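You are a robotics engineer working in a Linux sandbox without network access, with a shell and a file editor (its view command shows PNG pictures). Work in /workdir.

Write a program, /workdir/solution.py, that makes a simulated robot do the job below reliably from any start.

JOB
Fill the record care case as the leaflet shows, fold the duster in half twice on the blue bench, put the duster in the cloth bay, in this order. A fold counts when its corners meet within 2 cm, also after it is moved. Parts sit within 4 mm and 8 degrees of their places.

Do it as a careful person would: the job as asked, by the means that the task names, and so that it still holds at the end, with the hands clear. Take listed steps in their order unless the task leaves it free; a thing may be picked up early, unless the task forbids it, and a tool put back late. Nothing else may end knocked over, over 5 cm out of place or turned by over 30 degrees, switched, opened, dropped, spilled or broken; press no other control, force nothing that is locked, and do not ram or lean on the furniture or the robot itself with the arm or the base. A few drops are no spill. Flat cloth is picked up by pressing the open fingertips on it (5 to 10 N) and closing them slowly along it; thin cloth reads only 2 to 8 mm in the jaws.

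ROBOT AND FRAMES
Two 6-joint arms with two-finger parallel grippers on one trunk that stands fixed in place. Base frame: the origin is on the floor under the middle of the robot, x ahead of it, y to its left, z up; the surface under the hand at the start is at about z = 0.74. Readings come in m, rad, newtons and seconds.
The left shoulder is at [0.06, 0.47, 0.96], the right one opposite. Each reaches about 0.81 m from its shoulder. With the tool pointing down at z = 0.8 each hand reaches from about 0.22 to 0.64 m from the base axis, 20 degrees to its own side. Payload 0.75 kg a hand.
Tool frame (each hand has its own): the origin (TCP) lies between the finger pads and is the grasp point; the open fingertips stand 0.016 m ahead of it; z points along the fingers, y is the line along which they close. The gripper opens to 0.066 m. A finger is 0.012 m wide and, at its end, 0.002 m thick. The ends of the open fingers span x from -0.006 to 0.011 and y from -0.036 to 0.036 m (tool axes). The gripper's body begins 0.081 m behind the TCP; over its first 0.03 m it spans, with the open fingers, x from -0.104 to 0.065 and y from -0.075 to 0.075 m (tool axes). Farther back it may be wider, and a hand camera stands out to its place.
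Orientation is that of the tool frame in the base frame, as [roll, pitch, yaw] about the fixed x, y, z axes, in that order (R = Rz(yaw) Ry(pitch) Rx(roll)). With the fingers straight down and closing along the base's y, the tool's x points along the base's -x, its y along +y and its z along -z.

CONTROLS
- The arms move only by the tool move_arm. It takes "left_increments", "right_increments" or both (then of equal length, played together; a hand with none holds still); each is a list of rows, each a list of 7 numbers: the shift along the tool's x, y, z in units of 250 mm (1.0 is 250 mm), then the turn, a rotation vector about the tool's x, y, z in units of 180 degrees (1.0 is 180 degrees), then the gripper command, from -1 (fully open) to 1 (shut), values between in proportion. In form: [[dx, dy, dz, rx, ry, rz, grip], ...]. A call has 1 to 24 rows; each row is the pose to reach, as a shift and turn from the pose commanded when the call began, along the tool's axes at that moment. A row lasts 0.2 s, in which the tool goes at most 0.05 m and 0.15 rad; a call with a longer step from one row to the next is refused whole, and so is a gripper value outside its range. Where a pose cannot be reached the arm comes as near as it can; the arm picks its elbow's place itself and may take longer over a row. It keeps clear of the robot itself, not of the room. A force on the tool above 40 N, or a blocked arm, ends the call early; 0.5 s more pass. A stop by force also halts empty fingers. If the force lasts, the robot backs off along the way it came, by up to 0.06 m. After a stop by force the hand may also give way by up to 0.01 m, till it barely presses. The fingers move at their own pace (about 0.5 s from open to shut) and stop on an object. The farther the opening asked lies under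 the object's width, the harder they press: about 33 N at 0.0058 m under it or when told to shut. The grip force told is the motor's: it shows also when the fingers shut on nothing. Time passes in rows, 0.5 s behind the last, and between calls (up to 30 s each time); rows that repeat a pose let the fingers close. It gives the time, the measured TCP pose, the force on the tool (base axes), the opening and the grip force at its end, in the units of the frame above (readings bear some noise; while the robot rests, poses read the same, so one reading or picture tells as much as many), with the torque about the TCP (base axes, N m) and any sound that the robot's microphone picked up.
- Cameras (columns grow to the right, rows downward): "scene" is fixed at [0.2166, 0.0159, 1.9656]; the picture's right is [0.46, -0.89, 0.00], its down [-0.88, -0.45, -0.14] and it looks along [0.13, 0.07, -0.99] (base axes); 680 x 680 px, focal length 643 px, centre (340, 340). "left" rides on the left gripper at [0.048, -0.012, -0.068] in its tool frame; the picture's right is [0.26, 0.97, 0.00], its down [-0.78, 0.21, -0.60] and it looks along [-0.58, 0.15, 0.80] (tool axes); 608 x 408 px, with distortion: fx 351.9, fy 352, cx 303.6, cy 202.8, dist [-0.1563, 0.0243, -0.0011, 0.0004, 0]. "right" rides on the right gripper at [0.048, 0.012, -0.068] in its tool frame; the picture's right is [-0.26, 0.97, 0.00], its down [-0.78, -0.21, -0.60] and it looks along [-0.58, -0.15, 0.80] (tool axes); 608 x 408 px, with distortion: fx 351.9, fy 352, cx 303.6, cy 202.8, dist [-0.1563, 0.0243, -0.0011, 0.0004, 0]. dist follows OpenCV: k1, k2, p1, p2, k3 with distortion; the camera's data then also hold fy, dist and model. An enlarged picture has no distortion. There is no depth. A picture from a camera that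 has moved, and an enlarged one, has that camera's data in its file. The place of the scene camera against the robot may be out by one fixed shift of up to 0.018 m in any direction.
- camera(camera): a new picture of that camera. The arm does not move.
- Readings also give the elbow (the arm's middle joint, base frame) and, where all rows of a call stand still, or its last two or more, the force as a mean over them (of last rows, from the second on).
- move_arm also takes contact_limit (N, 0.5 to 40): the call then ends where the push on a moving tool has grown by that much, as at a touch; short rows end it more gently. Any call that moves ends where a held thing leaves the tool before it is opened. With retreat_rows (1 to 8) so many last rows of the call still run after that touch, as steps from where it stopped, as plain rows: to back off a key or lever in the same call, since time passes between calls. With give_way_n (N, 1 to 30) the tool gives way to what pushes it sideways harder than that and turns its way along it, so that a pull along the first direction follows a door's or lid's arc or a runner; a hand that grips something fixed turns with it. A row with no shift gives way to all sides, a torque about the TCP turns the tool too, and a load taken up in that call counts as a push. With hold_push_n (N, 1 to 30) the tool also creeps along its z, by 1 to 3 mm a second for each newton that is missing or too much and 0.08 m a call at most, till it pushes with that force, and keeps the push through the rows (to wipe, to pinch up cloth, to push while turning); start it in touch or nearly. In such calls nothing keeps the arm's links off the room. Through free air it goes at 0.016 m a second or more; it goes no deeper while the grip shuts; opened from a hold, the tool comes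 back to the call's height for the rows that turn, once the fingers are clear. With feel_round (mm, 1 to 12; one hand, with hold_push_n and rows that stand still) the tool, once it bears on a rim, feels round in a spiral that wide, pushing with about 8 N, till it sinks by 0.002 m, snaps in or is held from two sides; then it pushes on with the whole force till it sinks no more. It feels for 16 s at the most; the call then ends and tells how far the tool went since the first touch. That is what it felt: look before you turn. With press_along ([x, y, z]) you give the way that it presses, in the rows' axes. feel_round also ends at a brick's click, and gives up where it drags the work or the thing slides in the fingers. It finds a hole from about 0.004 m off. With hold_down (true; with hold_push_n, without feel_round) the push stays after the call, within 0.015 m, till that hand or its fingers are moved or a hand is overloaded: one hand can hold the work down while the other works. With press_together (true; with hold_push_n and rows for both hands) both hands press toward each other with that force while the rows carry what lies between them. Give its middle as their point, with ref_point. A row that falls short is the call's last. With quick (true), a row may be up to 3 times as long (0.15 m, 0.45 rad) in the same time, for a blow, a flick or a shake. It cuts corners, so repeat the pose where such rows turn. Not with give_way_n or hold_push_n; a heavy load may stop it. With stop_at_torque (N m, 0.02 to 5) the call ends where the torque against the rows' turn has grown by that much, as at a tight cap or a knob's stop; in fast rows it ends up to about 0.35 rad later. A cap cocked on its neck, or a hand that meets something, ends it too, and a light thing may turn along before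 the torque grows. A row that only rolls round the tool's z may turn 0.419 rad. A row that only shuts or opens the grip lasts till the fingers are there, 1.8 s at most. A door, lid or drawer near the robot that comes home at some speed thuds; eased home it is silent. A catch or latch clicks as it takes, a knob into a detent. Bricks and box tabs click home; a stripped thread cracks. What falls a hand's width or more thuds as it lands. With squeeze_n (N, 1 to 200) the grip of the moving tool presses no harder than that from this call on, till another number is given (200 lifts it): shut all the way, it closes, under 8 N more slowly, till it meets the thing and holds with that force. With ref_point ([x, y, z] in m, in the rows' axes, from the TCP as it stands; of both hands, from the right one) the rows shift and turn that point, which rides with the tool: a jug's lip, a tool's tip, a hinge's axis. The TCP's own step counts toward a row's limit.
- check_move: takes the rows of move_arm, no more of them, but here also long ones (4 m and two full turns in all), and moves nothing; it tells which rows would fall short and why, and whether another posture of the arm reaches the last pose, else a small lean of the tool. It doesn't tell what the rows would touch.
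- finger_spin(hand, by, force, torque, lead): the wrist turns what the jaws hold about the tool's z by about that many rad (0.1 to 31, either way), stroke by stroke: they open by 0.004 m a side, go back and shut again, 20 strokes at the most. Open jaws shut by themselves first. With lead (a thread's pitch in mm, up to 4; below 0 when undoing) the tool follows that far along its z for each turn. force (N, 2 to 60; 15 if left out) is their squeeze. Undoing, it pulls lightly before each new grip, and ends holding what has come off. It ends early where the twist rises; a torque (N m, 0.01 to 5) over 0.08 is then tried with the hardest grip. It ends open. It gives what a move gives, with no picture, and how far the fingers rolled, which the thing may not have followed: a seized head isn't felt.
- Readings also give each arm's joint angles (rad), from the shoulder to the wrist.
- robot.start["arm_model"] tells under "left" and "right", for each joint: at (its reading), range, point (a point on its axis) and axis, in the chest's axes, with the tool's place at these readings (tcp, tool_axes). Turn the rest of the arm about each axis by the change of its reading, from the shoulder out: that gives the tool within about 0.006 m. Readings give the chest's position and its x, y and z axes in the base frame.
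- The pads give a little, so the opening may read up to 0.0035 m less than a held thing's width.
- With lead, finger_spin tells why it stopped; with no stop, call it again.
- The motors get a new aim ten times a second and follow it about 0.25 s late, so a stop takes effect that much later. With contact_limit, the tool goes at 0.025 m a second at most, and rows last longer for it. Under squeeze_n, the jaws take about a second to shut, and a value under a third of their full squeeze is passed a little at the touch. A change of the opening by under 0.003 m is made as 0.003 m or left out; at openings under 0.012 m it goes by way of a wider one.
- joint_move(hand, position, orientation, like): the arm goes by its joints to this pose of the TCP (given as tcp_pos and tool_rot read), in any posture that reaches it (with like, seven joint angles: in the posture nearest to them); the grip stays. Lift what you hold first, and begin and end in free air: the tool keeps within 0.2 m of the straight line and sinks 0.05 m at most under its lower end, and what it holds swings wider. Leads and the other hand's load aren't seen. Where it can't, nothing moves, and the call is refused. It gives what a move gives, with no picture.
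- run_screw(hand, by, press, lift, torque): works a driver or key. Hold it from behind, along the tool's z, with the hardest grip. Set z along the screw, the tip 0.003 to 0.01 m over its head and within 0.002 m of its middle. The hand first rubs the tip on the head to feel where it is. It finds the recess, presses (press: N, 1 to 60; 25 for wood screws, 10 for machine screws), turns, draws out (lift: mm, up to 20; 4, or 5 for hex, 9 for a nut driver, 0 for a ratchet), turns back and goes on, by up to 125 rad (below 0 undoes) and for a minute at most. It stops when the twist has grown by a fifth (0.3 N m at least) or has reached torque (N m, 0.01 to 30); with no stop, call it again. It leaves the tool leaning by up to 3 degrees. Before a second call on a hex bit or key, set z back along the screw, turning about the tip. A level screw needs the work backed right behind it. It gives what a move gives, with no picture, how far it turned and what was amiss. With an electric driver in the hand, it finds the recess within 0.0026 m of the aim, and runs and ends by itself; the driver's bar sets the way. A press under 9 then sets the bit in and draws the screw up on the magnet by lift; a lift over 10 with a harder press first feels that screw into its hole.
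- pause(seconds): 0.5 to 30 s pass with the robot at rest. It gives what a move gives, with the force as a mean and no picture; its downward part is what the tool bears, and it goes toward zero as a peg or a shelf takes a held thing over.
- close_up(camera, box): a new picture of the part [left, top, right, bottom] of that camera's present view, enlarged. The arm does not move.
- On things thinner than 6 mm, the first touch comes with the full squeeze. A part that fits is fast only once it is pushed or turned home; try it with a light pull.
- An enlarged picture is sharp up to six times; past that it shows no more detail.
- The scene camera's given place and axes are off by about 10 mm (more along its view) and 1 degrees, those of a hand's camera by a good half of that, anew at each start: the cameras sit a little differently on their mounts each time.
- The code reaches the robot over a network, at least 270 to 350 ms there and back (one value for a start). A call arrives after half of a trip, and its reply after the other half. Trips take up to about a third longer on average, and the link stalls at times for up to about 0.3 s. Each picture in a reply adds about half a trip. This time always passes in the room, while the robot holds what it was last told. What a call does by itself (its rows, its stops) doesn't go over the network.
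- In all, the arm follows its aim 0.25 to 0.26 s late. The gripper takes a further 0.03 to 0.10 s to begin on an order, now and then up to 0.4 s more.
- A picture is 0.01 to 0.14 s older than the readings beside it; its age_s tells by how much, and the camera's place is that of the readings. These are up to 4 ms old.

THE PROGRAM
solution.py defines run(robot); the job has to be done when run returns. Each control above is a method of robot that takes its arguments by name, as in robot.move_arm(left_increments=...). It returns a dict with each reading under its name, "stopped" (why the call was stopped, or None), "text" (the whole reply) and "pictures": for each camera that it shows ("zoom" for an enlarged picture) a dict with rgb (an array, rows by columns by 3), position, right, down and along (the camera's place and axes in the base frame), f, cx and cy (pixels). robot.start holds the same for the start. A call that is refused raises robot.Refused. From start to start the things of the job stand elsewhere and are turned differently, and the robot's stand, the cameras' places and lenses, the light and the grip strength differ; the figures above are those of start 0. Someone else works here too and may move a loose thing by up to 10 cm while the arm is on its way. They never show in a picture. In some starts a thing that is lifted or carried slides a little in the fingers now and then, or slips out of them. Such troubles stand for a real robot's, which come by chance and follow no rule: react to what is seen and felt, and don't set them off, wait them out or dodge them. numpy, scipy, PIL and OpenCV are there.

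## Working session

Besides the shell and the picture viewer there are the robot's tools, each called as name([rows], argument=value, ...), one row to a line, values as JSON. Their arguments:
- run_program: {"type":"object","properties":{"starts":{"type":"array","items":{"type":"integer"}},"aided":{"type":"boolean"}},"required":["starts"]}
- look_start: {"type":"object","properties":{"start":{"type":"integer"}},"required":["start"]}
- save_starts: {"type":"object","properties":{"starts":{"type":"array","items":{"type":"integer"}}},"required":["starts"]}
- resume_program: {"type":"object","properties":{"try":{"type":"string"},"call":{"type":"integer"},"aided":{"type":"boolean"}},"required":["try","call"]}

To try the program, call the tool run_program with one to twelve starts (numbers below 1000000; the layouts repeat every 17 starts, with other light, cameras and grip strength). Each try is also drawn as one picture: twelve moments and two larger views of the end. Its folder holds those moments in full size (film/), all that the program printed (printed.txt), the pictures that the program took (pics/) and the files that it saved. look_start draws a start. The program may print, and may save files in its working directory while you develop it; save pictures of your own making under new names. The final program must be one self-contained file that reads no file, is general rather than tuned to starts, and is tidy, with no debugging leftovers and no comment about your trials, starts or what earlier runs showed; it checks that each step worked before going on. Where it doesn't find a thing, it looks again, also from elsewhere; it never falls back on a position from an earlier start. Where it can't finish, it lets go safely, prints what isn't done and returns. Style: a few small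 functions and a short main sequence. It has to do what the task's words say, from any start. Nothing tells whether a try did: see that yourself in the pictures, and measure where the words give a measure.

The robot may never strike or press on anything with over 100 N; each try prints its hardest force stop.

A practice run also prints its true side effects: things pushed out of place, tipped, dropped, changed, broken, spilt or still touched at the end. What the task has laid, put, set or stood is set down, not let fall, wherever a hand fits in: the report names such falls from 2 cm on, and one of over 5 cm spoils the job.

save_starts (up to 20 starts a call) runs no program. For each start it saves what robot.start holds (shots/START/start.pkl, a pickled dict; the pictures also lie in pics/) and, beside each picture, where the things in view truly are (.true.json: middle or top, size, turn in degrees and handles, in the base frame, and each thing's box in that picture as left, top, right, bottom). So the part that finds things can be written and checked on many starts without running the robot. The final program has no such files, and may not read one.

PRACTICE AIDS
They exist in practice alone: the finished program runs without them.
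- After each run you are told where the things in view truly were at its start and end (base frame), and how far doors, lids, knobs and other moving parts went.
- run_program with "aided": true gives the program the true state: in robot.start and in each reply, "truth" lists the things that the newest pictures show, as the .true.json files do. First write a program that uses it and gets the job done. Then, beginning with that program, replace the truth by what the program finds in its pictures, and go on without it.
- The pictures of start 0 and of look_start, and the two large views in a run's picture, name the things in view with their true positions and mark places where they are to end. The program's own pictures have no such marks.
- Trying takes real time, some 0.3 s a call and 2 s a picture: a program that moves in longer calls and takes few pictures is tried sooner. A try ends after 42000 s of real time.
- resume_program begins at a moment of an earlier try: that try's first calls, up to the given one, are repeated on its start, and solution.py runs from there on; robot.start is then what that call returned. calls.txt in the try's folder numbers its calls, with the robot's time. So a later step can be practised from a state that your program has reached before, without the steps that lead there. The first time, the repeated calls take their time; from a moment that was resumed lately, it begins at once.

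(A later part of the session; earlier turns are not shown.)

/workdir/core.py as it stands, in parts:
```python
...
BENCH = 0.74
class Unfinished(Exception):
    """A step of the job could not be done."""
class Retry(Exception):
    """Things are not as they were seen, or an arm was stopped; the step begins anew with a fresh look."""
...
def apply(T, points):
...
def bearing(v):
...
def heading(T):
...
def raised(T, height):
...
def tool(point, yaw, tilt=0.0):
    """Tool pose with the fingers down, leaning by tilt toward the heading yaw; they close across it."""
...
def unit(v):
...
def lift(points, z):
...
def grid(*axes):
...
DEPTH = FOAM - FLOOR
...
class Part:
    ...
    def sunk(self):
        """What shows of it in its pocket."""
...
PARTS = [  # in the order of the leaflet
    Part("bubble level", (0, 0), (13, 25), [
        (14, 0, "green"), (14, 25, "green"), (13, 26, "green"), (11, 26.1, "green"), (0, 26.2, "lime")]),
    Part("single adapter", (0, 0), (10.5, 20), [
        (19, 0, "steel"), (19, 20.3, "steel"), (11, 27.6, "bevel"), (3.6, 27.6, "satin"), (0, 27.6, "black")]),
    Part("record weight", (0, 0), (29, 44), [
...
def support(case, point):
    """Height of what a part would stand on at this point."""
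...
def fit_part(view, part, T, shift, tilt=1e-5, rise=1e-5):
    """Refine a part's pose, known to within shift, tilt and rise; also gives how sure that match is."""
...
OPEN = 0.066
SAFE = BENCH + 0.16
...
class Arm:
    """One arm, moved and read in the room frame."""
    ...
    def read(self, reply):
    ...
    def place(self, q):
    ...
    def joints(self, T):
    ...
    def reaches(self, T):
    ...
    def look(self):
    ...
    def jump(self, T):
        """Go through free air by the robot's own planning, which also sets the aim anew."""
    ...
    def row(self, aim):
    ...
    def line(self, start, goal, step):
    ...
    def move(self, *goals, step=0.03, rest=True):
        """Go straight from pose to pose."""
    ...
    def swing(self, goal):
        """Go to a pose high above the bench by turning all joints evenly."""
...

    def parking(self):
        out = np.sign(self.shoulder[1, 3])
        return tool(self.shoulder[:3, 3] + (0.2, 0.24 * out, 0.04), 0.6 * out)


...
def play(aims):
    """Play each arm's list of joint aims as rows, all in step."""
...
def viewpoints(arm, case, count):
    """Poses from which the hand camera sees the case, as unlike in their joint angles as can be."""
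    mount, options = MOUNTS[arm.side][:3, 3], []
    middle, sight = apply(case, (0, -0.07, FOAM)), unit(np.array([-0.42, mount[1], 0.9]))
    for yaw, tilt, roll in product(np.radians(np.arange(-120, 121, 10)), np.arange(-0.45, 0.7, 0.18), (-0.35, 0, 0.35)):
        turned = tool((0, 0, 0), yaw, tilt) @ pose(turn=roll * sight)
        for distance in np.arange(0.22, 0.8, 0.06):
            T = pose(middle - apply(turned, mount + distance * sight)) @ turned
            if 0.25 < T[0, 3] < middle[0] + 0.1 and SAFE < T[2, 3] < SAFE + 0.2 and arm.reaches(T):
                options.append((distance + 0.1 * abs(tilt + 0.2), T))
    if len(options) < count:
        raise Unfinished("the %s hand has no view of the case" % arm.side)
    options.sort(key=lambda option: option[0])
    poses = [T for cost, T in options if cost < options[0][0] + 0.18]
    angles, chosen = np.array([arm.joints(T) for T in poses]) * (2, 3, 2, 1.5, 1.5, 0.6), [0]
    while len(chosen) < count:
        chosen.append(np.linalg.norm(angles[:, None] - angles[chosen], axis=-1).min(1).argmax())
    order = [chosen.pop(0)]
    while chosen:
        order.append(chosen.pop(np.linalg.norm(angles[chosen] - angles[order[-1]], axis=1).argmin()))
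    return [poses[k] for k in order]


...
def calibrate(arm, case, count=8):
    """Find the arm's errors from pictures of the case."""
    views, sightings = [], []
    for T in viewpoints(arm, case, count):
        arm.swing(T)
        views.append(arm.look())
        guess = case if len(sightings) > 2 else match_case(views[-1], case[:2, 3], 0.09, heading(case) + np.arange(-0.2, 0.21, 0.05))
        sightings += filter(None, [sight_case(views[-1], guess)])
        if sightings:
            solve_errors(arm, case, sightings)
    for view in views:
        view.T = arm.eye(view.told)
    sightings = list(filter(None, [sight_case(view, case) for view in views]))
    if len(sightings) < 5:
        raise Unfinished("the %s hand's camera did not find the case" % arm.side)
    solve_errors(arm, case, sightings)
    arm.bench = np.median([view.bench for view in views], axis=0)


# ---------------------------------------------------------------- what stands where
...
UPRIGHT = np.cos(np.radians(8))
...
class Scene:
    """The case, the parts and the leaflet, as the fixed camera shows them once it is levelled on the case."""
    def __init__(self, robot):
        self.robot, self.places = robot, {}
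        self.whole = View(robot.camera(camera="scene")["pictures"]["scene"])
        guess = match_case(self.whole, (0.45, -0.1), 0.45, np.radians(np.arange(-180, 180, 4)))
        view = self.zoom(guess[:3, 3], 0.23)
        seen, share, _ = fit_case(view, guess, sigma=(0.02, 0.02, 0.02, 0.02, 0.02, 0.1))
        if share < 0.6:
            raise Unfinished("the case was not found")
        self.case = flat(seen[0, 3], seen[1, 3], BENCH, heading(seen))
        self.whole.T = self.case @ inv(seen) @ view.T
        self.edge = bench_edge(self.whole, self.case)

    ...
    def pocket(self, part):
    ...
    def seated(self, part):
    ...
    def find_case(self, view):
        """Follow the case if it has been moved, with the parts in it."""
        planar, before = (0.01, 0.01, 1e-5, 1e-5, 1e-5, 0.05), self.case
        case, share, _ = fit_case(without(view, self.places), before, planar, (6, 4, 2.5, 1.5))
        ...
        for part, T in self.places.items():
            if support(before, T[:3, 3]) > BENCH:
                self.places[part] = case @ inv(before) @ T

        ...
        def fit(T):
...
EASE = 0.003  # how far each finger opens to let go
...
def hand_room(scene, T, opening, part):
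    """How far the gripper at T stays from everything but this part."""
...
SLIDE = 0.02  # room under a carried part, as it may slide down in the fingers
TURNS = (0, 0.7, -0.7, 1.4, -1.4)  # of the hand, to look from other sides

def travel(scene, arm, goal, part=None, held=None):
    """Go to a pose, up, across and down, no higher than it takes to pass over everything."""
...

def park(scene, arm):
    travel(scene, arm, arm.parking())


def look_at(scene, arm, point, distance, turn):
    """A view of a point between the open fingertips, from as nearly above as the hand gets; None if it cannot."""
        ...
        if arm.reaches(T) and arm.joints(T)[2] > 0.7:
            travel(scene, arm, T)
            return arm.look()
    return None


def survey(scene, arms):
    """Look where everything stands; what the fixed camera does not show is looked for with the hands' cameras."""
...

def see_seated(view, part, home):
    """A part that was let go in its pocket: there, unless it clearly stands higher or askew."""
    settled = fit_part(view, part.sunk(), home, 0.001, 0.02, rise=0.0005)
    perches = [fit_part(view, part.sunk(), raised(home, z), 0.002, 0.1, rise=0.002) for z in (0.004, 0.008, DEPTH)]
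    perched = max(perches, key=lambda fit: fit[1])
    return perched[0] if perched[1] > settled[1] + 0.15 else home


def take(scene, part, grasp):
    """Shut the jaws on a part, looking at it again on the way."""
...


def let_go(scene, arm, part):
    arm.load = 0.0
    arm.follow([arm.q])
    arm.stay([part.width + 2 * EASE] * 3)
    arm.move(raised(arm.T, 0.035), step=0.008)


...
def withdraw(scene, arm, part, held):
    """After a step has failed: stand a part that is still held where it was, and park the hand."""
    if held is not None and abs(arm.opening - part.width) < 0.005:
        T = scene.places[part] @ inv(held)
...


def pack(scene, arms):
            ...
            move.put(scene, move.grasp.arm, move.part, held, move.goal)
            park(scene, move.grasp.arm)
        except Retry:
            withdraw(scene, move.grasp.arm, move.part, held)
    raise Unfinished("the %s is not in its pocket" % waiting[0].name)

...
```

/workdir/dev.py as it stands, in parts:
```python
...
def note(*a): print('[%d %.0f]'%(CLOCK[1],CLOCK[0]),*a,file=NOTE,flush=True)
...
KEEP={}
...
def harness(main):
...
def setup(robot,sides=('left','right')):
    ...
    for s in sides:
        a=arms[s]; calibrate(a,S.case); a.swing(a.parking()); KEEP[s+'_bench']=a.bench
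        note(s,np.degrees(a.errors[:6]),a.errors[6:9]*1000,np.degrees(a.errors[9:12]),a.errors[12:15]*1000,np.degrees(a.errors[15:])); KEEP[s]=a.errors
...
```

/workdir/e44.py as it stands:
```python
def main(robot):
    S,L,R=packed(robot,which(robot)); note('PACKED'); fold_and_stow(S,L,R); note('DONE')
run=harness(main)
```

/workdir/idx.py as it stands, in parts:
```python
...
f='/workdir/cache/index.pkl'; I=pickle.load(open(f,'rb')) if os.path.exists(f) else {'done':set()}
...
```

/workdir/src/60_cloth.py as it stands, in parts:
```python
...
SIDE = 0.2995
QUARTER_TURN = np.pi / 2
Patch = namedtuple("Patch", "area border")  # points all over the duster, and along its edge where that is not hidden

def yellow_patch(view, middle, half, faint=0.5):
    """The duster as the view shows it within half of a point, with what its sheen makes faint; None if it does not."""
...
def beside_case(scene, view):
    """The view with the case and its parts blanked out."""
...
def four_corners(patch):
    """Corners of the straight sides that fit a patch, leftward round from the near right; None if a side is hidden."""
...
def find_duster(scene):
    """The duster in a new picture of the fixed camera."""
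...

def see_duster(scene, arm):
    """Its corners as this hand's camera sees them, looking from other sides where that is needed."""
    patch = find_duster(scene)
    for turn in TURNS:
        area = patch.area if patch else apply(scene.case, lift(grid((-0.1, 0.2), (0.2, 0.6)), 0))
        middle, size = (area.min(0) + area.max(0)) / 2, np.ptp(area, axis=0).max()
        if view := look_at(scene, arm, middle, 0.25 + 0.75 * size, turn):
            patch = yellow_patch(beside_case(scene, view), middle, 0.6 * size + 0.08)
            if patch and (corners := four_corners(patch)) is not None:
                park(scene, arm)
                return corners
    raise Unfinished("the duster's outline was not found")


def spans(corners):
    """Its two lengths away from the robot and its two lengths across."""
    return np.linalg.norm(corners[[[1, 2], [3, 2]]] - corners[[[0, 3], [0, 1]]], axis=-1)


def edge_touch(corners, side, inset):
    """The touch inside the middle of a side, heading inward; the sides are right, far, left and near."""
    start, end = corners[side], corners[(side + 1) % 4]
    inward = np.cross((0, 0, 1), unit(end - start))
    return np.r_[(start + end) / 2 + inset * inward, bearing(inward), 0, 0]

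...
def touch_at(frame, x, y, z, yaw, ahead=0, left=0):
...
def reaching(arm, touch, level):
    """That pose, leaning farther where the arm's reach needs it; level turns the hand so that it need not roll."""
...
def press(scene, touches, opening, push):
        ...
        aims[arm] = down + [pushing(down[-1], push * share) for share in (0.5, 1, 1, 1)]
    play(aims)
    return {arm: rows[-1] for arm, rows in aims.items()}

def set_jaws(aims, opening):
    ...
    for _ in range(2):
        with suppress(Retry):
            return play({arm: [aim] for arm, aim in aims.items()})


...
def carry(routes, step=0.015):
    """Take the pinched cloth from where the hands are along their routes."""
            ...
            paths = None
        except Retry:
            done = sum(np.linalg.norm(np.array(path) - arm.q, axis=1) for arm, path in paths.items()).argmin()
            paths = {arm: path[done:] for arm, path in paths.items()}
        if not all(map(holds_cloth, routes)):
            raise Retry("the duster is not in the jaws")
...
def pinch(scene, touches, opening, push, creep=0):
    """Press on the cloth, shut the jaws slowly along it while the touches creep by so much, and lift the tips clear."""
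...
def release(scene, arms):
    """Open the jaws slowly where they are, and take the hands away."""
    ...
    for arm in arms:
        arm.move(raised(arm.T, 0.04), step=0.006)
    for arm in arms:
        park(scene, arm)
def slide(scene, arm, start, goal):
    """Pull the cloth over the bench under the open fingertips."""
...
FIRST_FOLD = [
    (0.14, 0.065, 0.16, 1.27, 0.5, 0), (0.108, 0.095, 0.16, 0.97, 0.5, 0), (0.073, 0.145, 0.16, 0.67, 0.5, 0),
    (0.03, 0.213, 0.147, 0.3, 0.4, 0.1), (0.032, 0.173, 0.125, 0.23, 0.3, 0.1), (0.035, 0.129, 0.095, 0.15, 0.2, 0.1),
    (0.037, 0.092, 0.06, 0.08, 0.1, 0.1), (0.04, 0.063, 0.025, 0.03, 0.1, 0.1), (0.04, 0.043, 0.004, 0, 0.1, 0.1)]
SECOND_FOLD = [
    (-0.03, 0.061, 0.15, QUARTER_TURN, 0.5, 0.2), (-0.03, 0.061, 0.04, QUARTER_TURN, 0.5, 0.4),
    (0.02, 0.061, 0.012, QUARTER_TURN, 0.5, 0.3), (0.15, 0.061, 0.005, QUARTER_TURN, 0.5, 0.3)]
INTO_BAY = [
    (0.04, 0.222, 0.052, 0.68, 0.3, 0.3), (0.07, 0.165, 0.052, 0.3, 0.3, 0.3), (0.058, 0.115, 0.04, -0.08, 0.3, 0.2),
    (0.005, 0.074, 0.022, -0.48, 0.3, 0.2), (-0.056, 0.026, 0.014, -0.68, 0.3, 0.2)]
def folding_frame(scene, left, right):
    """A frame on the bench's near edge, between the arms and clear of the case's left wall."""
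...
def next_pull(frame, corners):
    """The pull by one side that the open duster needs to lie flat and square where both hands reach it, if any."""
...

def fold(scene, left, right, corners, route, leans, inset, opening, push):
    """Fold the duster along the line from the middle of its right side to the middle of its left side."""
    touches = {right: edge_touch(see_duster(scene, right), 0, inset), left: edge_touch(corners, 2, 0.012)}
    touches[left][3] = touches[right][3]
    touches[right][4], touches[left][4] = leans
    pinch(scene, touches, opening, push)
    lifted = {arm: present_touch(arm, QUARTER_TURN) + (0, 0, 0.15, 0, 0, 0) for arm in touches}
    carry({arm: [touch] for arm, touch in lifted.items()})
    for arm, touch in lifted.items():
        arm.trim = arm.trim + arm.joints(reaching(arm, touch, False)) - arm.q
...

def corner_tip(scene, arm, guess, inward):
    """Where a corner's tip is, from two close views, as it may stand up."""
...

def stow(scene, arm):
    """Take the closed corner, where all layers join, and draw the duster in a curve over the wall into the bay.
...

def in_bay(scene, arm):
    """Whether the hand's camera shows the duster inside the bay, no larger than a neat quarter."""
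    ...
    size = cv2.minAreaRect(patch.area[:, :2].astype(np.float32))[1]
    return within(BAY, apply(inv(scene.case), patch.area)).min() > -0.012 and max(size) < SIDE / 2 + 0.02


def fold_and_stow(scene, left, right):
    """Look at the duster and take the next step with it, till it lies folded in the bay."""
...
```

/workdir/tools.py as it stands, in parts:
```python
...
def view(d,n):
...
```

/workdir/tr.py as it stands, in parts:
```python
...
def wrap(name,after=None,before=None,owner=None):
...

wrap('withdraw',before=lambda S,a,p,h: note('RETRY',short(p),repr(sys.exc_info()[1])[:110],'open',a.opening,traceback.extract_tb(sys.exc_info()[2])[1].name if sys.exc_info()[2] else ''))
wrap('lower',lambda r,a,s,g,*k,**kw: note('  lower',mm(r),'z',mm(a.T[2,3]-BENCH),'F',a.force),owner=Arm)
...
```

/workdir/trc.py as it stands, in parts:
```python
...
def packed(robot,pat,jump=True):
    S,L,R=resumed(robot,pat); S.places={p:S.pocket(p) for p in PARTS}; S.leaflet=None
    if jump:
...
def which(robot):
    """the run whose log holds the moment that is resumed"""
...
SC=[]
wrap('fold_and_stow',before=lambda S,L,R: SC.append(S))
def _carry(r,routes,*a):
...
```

```bash
cd /workdir && python3 - <<'E'
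def sub(f,a,b,n=1):
    s=open(f).read(); assert a in s,(f,a); open(f,'w').write(s.replace(a,b,n))
def between(f,a,b,new):
    s=open(f).read(); i=s.index(a); j=s.index(b,i) if b else len(s); open(f,'w').write(s[:i]+new+s[j:])
# --- arms
sub('src/30_arm.py','SAFE < T[2, 3] < SAFE + 0.2 and arm.reaches(T):','SAFE < T[2, 3] < SAFE + 0.2 and arm.reaches(T) and arm.joints(T)[4] < 1.9:')
sub('src/30_arm.py','''        arm.swing(T)
        views.append(arm.look())''','''        with suppress(Retry):
            arm.swing(T)
        views.append(arm.look())''')
sub('src/30_arm.py','''    arm.bench = np.median([view.bench for view in views], axis=0)''','''    arm.bench = np.median([view.bench for view in views], axis=0)
    arm.swing(arm.parking())
    arm.jump(arm.parking())''')
# --- packing
sub('src/50_pack.py','''def park(scene, arm):
    travel(scene, arm, arm.parking())
''','''def persist(step, *arguments):
    """Do a step that can be taken up again from wherever an arm was stopped."""
    for _ in range(3):
        with suppress(Retry):
            return step(*arguments)
    raise Unfinished("an arm is held up")


def park(scene, arm):
    persist(travel, scene, arm, arm.parking())
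    arm.jump(arm.parking())
''')
between('src/50_pack.py','def see_seated(','def take(','''def see_seated(view, part, home):
    """A part that was let go in its pocket: there, unless it clearly stands higher or askew."""
    settled = fit_part(view, part.sunk(), home, 0.002, 0.02, rise=0.0005)
    perches = [fit_part(view, part.sunk(), raised(home, z), 0.002, 0.1, rise=0.002) for z in (0.004, 0.008, DEPTH)]
    T, match = max(perches, key=lambda fit: fit[1])
    return T if match > settled[1] + 0.15 and (T[2, 3] > home[2, 3] + 0.0035 or T[2, 2] < UPRIGHT) else home


''')
sub('src/50_pack.py','''    let_go(scene, arm, part)
    park(scene, arm)
    arm.jump(arm.parking())
''','''    let_go(scene, arm, part)
''')
sub('src/50_pack.py','stand a part that is still held where it was, and park the hand.','stand a part that is still held where it was, and let go.')
sub('src/50_pack.py','''            park(scene, move.grasp.arm)
        except Retry:
            withdraw(scene, move.grasp.arm, move.part, held)
''','''        except Retry:
            persist(withdraw, scene, move.grasp.arm, move.part, held)
        park(scene, move.grasp.arm)
''')
sub('src/50_pack.py','if held is not None and abs(arm.opening - part.width) < 0.005:','if held is not None and arm.grip == 0 and abs(arm.opening - part.width) < 0.005:')
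sub('src/50_pack.py','''            travel(scene, arm, T)
            return arm.look()''','''            persist(travel, scene, arm, T)
            return arm.look()''')
sub('src/50_pack.py','TURNS = (0, 0.7, -0.7, 1.4, -1.4)','TURNS = (0, 0.4, -0.4, 0.8, -0.8, 1.3)')
sub('src/35_scene.py','''            if support(before, T[:3, 3]) > BENCH:
''','''            if support(before, T[:3, 3]) > BENCH:
''')
# --- cloth
between('src/60_cloth.py','def see_duster(','def spans(','''def see_duster(scene, arm):
    """Its corners as this hand's camera sees them, looking from other sides where that is needed."""
    patch = scene.duster = find_duster(scene)
    for attempt, turn in enumerate(TURNS):
        area = patch.area if patch else apply(scene.case, lift(grid((-0.1, 0.2), (0.2, 0.6)), 0))
        middle, size = (area.min(0) + area.max(0)) / 2, np.ptp(area, axis=0).max()
        if view := look_at(scene, arm, middle, 0.25 + 0.75 * size + 0.05 * min(attempt, 2), turn):
            patch = yellow_patch(beside_case(scene, view), middle, 0.6 * size + 0.08)
            if patch and (corners := four_corners(patch)) is not None:
                park(scene, arm)
                return corners
    raise Unfinished("the duster's outline was not found")


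def duster_moved(scene):
    """Whether the fixed camera now shows it beyond the outline that it had."""
    patch = scene.duster and find_duster(scene)
    if not patch:
        return False
    sides = ConvexHull(scene.duster.area[:, :2]).equations
    return np.mean((lift(patch.area[:, :2], 1) @ sides.T).max(1) > 0.006) > 0.02


''')
sub('src/35_scene.py','self.robot, self.places = robot, {}','self.robot, self.places, self.duster = robot, {}, None')
sub('src/60_cloth.py','''    play(aims)
    return {arm''','''    if duster_moved(scene):
        raise Retry("the duster is not where it was")
    play(aims)
    return {arm''')
sub('src/60_cloth.py','''        arm.move(raised(arm.T, 0.04), step=0.006)
''','''        persist(arm.follow, arm.line(arm.T, raised(arm.T, 0.04), 0.006))
''')
sub('src/60_cloth.py','''    (0.03, 0.213, 0.147, 0.3, 0.4, 0.1), (0.032, 0.173, 0.125, 0.23, 0.3, 0.1), (0.035, 0.129, 0.095, 0.15, 0.2, 0.1),
    (0.037, 0.092, 0.06, 0.08, 0.1, 0.1), (0.04, 0.063, 0.025, 0.03, 0.1, 0.1), (0.04, 0.043, 0.004, 0, 0.1, 0.1)]''','''    (0.03, 0.216, 0.147, 0.3, 0.4, 0.1), (0.032, 0.178, 0.125, 0.23, 0.3, 0.1), (0.035, 0.135, 0.095, 0.15, 0.2, 0.1),
    (0.037, 0.098, 0.06, 0.09, 0.1, 0.1), (0.04, 0.069, 0.025, 0.05, 0.1, 0.1), (0.04, 0.049, 0.004, 0.02, 0.1, 0.1)]''')
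between('src/60_cloth.py','def fold(','    pinch(scene, touches, opening, push)\n    lifted','''def fold(scene, left, right, corners, route, leans, inset, opening, push):
    """Fold the duster along the line from the middle of its right side to the middle of its left side."""
    touches, seen = {left: edge_touch(corners, 2, 0.012)}, see_duster(scene, right)
    for more in np.arange(0, 0.013, 0.002):
        touches[right] = edge_touch(seen, 0, inset + more) + (0, 0, 0, 0, leans[0], 0)
        if hand_room(scene, reaching(right, touches[right], True), opening, None) > 0.001:
            break
    touches = {right: touches[right], left: np.r_[touches[left][:3], touches[right][3], leans[1], 0]}
''')
between('src/60_cloth.py','def corner_tip(','def corner_tip(','''def fold_twice(scene, arms):
    """Look at the duster and take the next step with it, till it lies folded in four."""
    left, right = arms
    for _ in range(16):
        corners = see_duster(scene, left)
        lengths = spans(corners).mean(1)
        folded = lengths < 0.7 * SIDE
        if (lengths[folded] > HALF).any():
            raise Unfinished("the duster's corners do not meet")
        if folded.all():
            return
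        try:
            if folded.any():
                fold(scene, left, right, corners, SECOND_FOLD, (0.5, -0.25), INSET, 0.045, 26)
            elif pull := next_pull(folding_frame(scene, left, right), corners):
                slide(scene, left, *pull)
            else:
                fold(scene, left, right, corners, FIRST_FOLD, (0.45, 0), 0.012, 0.04, 14)
        except Retry:
            release(scene, arms)
    raise Unfinished("the duster could not be folded")


# ---------------------------------------------------------------- putting the duster in its bay

''')
sub('src/60_cloth.py','QUARTER_TURN = np.pi / 2\n','HALF = SIDE / 2 + 0.02  # the most that a folded side may measure\nINSET = 0.003\nQUARTER_TURN = np.pi / 2\n')
between('src/60_cloth.py','def stow(','def in_bay(','''def draw_in(scene, arm, bite):
    """Take the closed corner, where all layers join, and draw the duster in a curve over the wall into the bay.

    One finger holds the layers down; the other, a little lower, sweeps the tip up against it.
    A small bite takes all layers, where a large one would take only the upper two.
    """
    corners = see_duster(scene, arm)
    inward = unit(corners[3] - corners[1])
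    ahead, tip = np.cross(inward, (0, 0, 1)), corner_tip(scene, arm, corners[1], inward)
    opening = bite + 0.005
    touch = np.r_[tip + (bite - opening / 2) * inward + 0.007 * ahead, bearing(ahead), 0.2, 0.05]
    pinch(scene, {arm: touch}, opening, 20, np.r_[(opening / 2 + 0.002) * inward, 0, 0, 0.07])
    carry({arm: [touch_at(scene.case, *touch) for touch in INTO_BAY]}, 0.01)


''')
sub('src/60_cloth.py','max(size) < SIDE / 2 + 0.02','max(size) < HALF')
between('src/60_cloth.py','def fold_and_stow(',None,'''def stow(scene, arms):
    """Lay the folded duster in the bay, and see that all is in its place."""
    right = arms[1]
    for bite in (0.02, 0.023, 0.026, 0.03):
        survey(scene, arms)
        try:
            draw_in(scene, right, bite)
            break
        except Retry:
            continue
        finally:
            release(scene, [right])
    survey(scene, arms)
    if not in_bay(scene, right):
        raise Unfinished("the duster does not lie folded in its bay")
    for part in PARTS:
        if not scene.seated(part):
            raise Unfinished("the %s has left its pocket" % part.name)
''')
open('src/70_main.py','w').write('''

# ---------------------------------------------------------------- the job

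def get_ready(robot, arms):
    """Clear the fixed camera's view, find the case, and calibrate both arms on it."""
    for back in (0.15, 0, -0.15):
        for arm in arms:
            persist(arm.jump, arm.parking(back))
        with suppress(Unfinished):
            scene = Scene(robot)
            break
    else:
        raise Unfinished("the case was not found")
    for arm in arms:
        calibrate(arm, scene.case)
    return scene


def give_up(arm):
    """Set down what the hand holds, let go and lift the hand clear."""
    def rows(heights):
        return {arm.side + "_increments": [arm.row(raised(arm.aim, height)) for height in heights]}

    with suppress(arm.robot.Refused):
        if arm.grip == 0:
            arm.robot.move_arm(**rows(np.linspace(-0.01, -0.24, 24)), contact_limit=15)
            arm.grip = min(arm.opening + 2 * EASE + 0.004, OPEN)
            arm.robot.move_arm(**rows([0, 0, 0]))
        if arm.T[2, 3] < SAFE:
            arm.robot.move_arm(**rows(np.linspace(0.01, 0.12, 12)))


def run(robot):
    arms = [Arm(robot, "left"), Arm(robot, "right")]
    steps = {"fill the case": pack, "fold the duster twice": fold_twice, "put the duster in its bay": stow}
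    try:
        scene = get_ready(robot, arms)
        for name, step in list(steps.items()):
            step(scene, arms)
            del steps[name]
    except (Unfinished, Retry, robot.Refused) as trouble:
        for arm in arms:
            give_up(arm)
        print("Stopped: %s. Not done: %s." % (trouble, "; ".join(steps)))
''')
sub('src/70_main.py','for back in (0.15, 0, -0.15):','for aside in (0.24, 0.34, 0.14):'); sub('src/70_main.py','arm.parking(back)','arm.parking(aside)')
sub('src/30_arm.py','''    def parking(self):
        out = np.sign(self.shoulder[1, 3])
        return tool(self.shoulder[:3, 3] + (0.2, 0.24 * out, 0.04), 0.6 * out)''','''    def parking(self, aside=0.24):
        out = np.sign(self.shoulder[1, 3])
        return tool(self.shoulder[:3, 3] + (0.2, aside * out, 0.04), 0.6 * out)''')
# --- harness
sub('trc.py',"wrap('fold_and_stow',before=lambda S,L,R: SC.append(S))","wrap('fold_twice',before=lambda S,arms: (SC.append(S),note('PACKED')))\nwrap('duster_moved',lambda r,S: r and note('MOVED'))\nwrap('give_up',before=lambda a: a.side=='left' and note(traceback.format_exc()))")
sub('trc.py',"S.places={p:S.pocket(p) for p in PARTS}; S.leaflet=None","S.places={p:S.pocket(p) for p in PARTS}; S.leaflet=None; S.duster=None")
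open('e41.py','w').write('''def _gr(S,robot,arms):
    KEEP['case']=S.case; note('case',S.case[:3,3],heading(S.case))
    for a in arms: KEEP[a.side]=a.errors; KEEP[a.side+'_bench']=a.bench
wrap('get_ready',_gr)
wrap('stow',lambda r,S,arms: note('DONE'))
run=harness(run)
''')
open('e44.py','w').write('''def main(robot):
    S,L,R=packed(robot,which(robot)); fold_twice(S,[L,R]); stow(S,[L,R]); note('DONE')
run=harness(main)
''')
sub('dev.py',"calibrate(a,S.case); a.swing(a.parking());","calibrate(a,S.case);")
sub('tr.py',"traceback.extract_tb(sys.exc_info()[2])[1].name if sys.exc_info()[2] else ''","[f.name for f in traceback.extract_tb(sys.exc_info()[2])][1:4] if sys.exc_info()[2] else ''")
E
./build.sh tr.py trc.py e41.py && python3 -m pyflakes core.py 2>/dev/null | head
```

```text
(no output)
```

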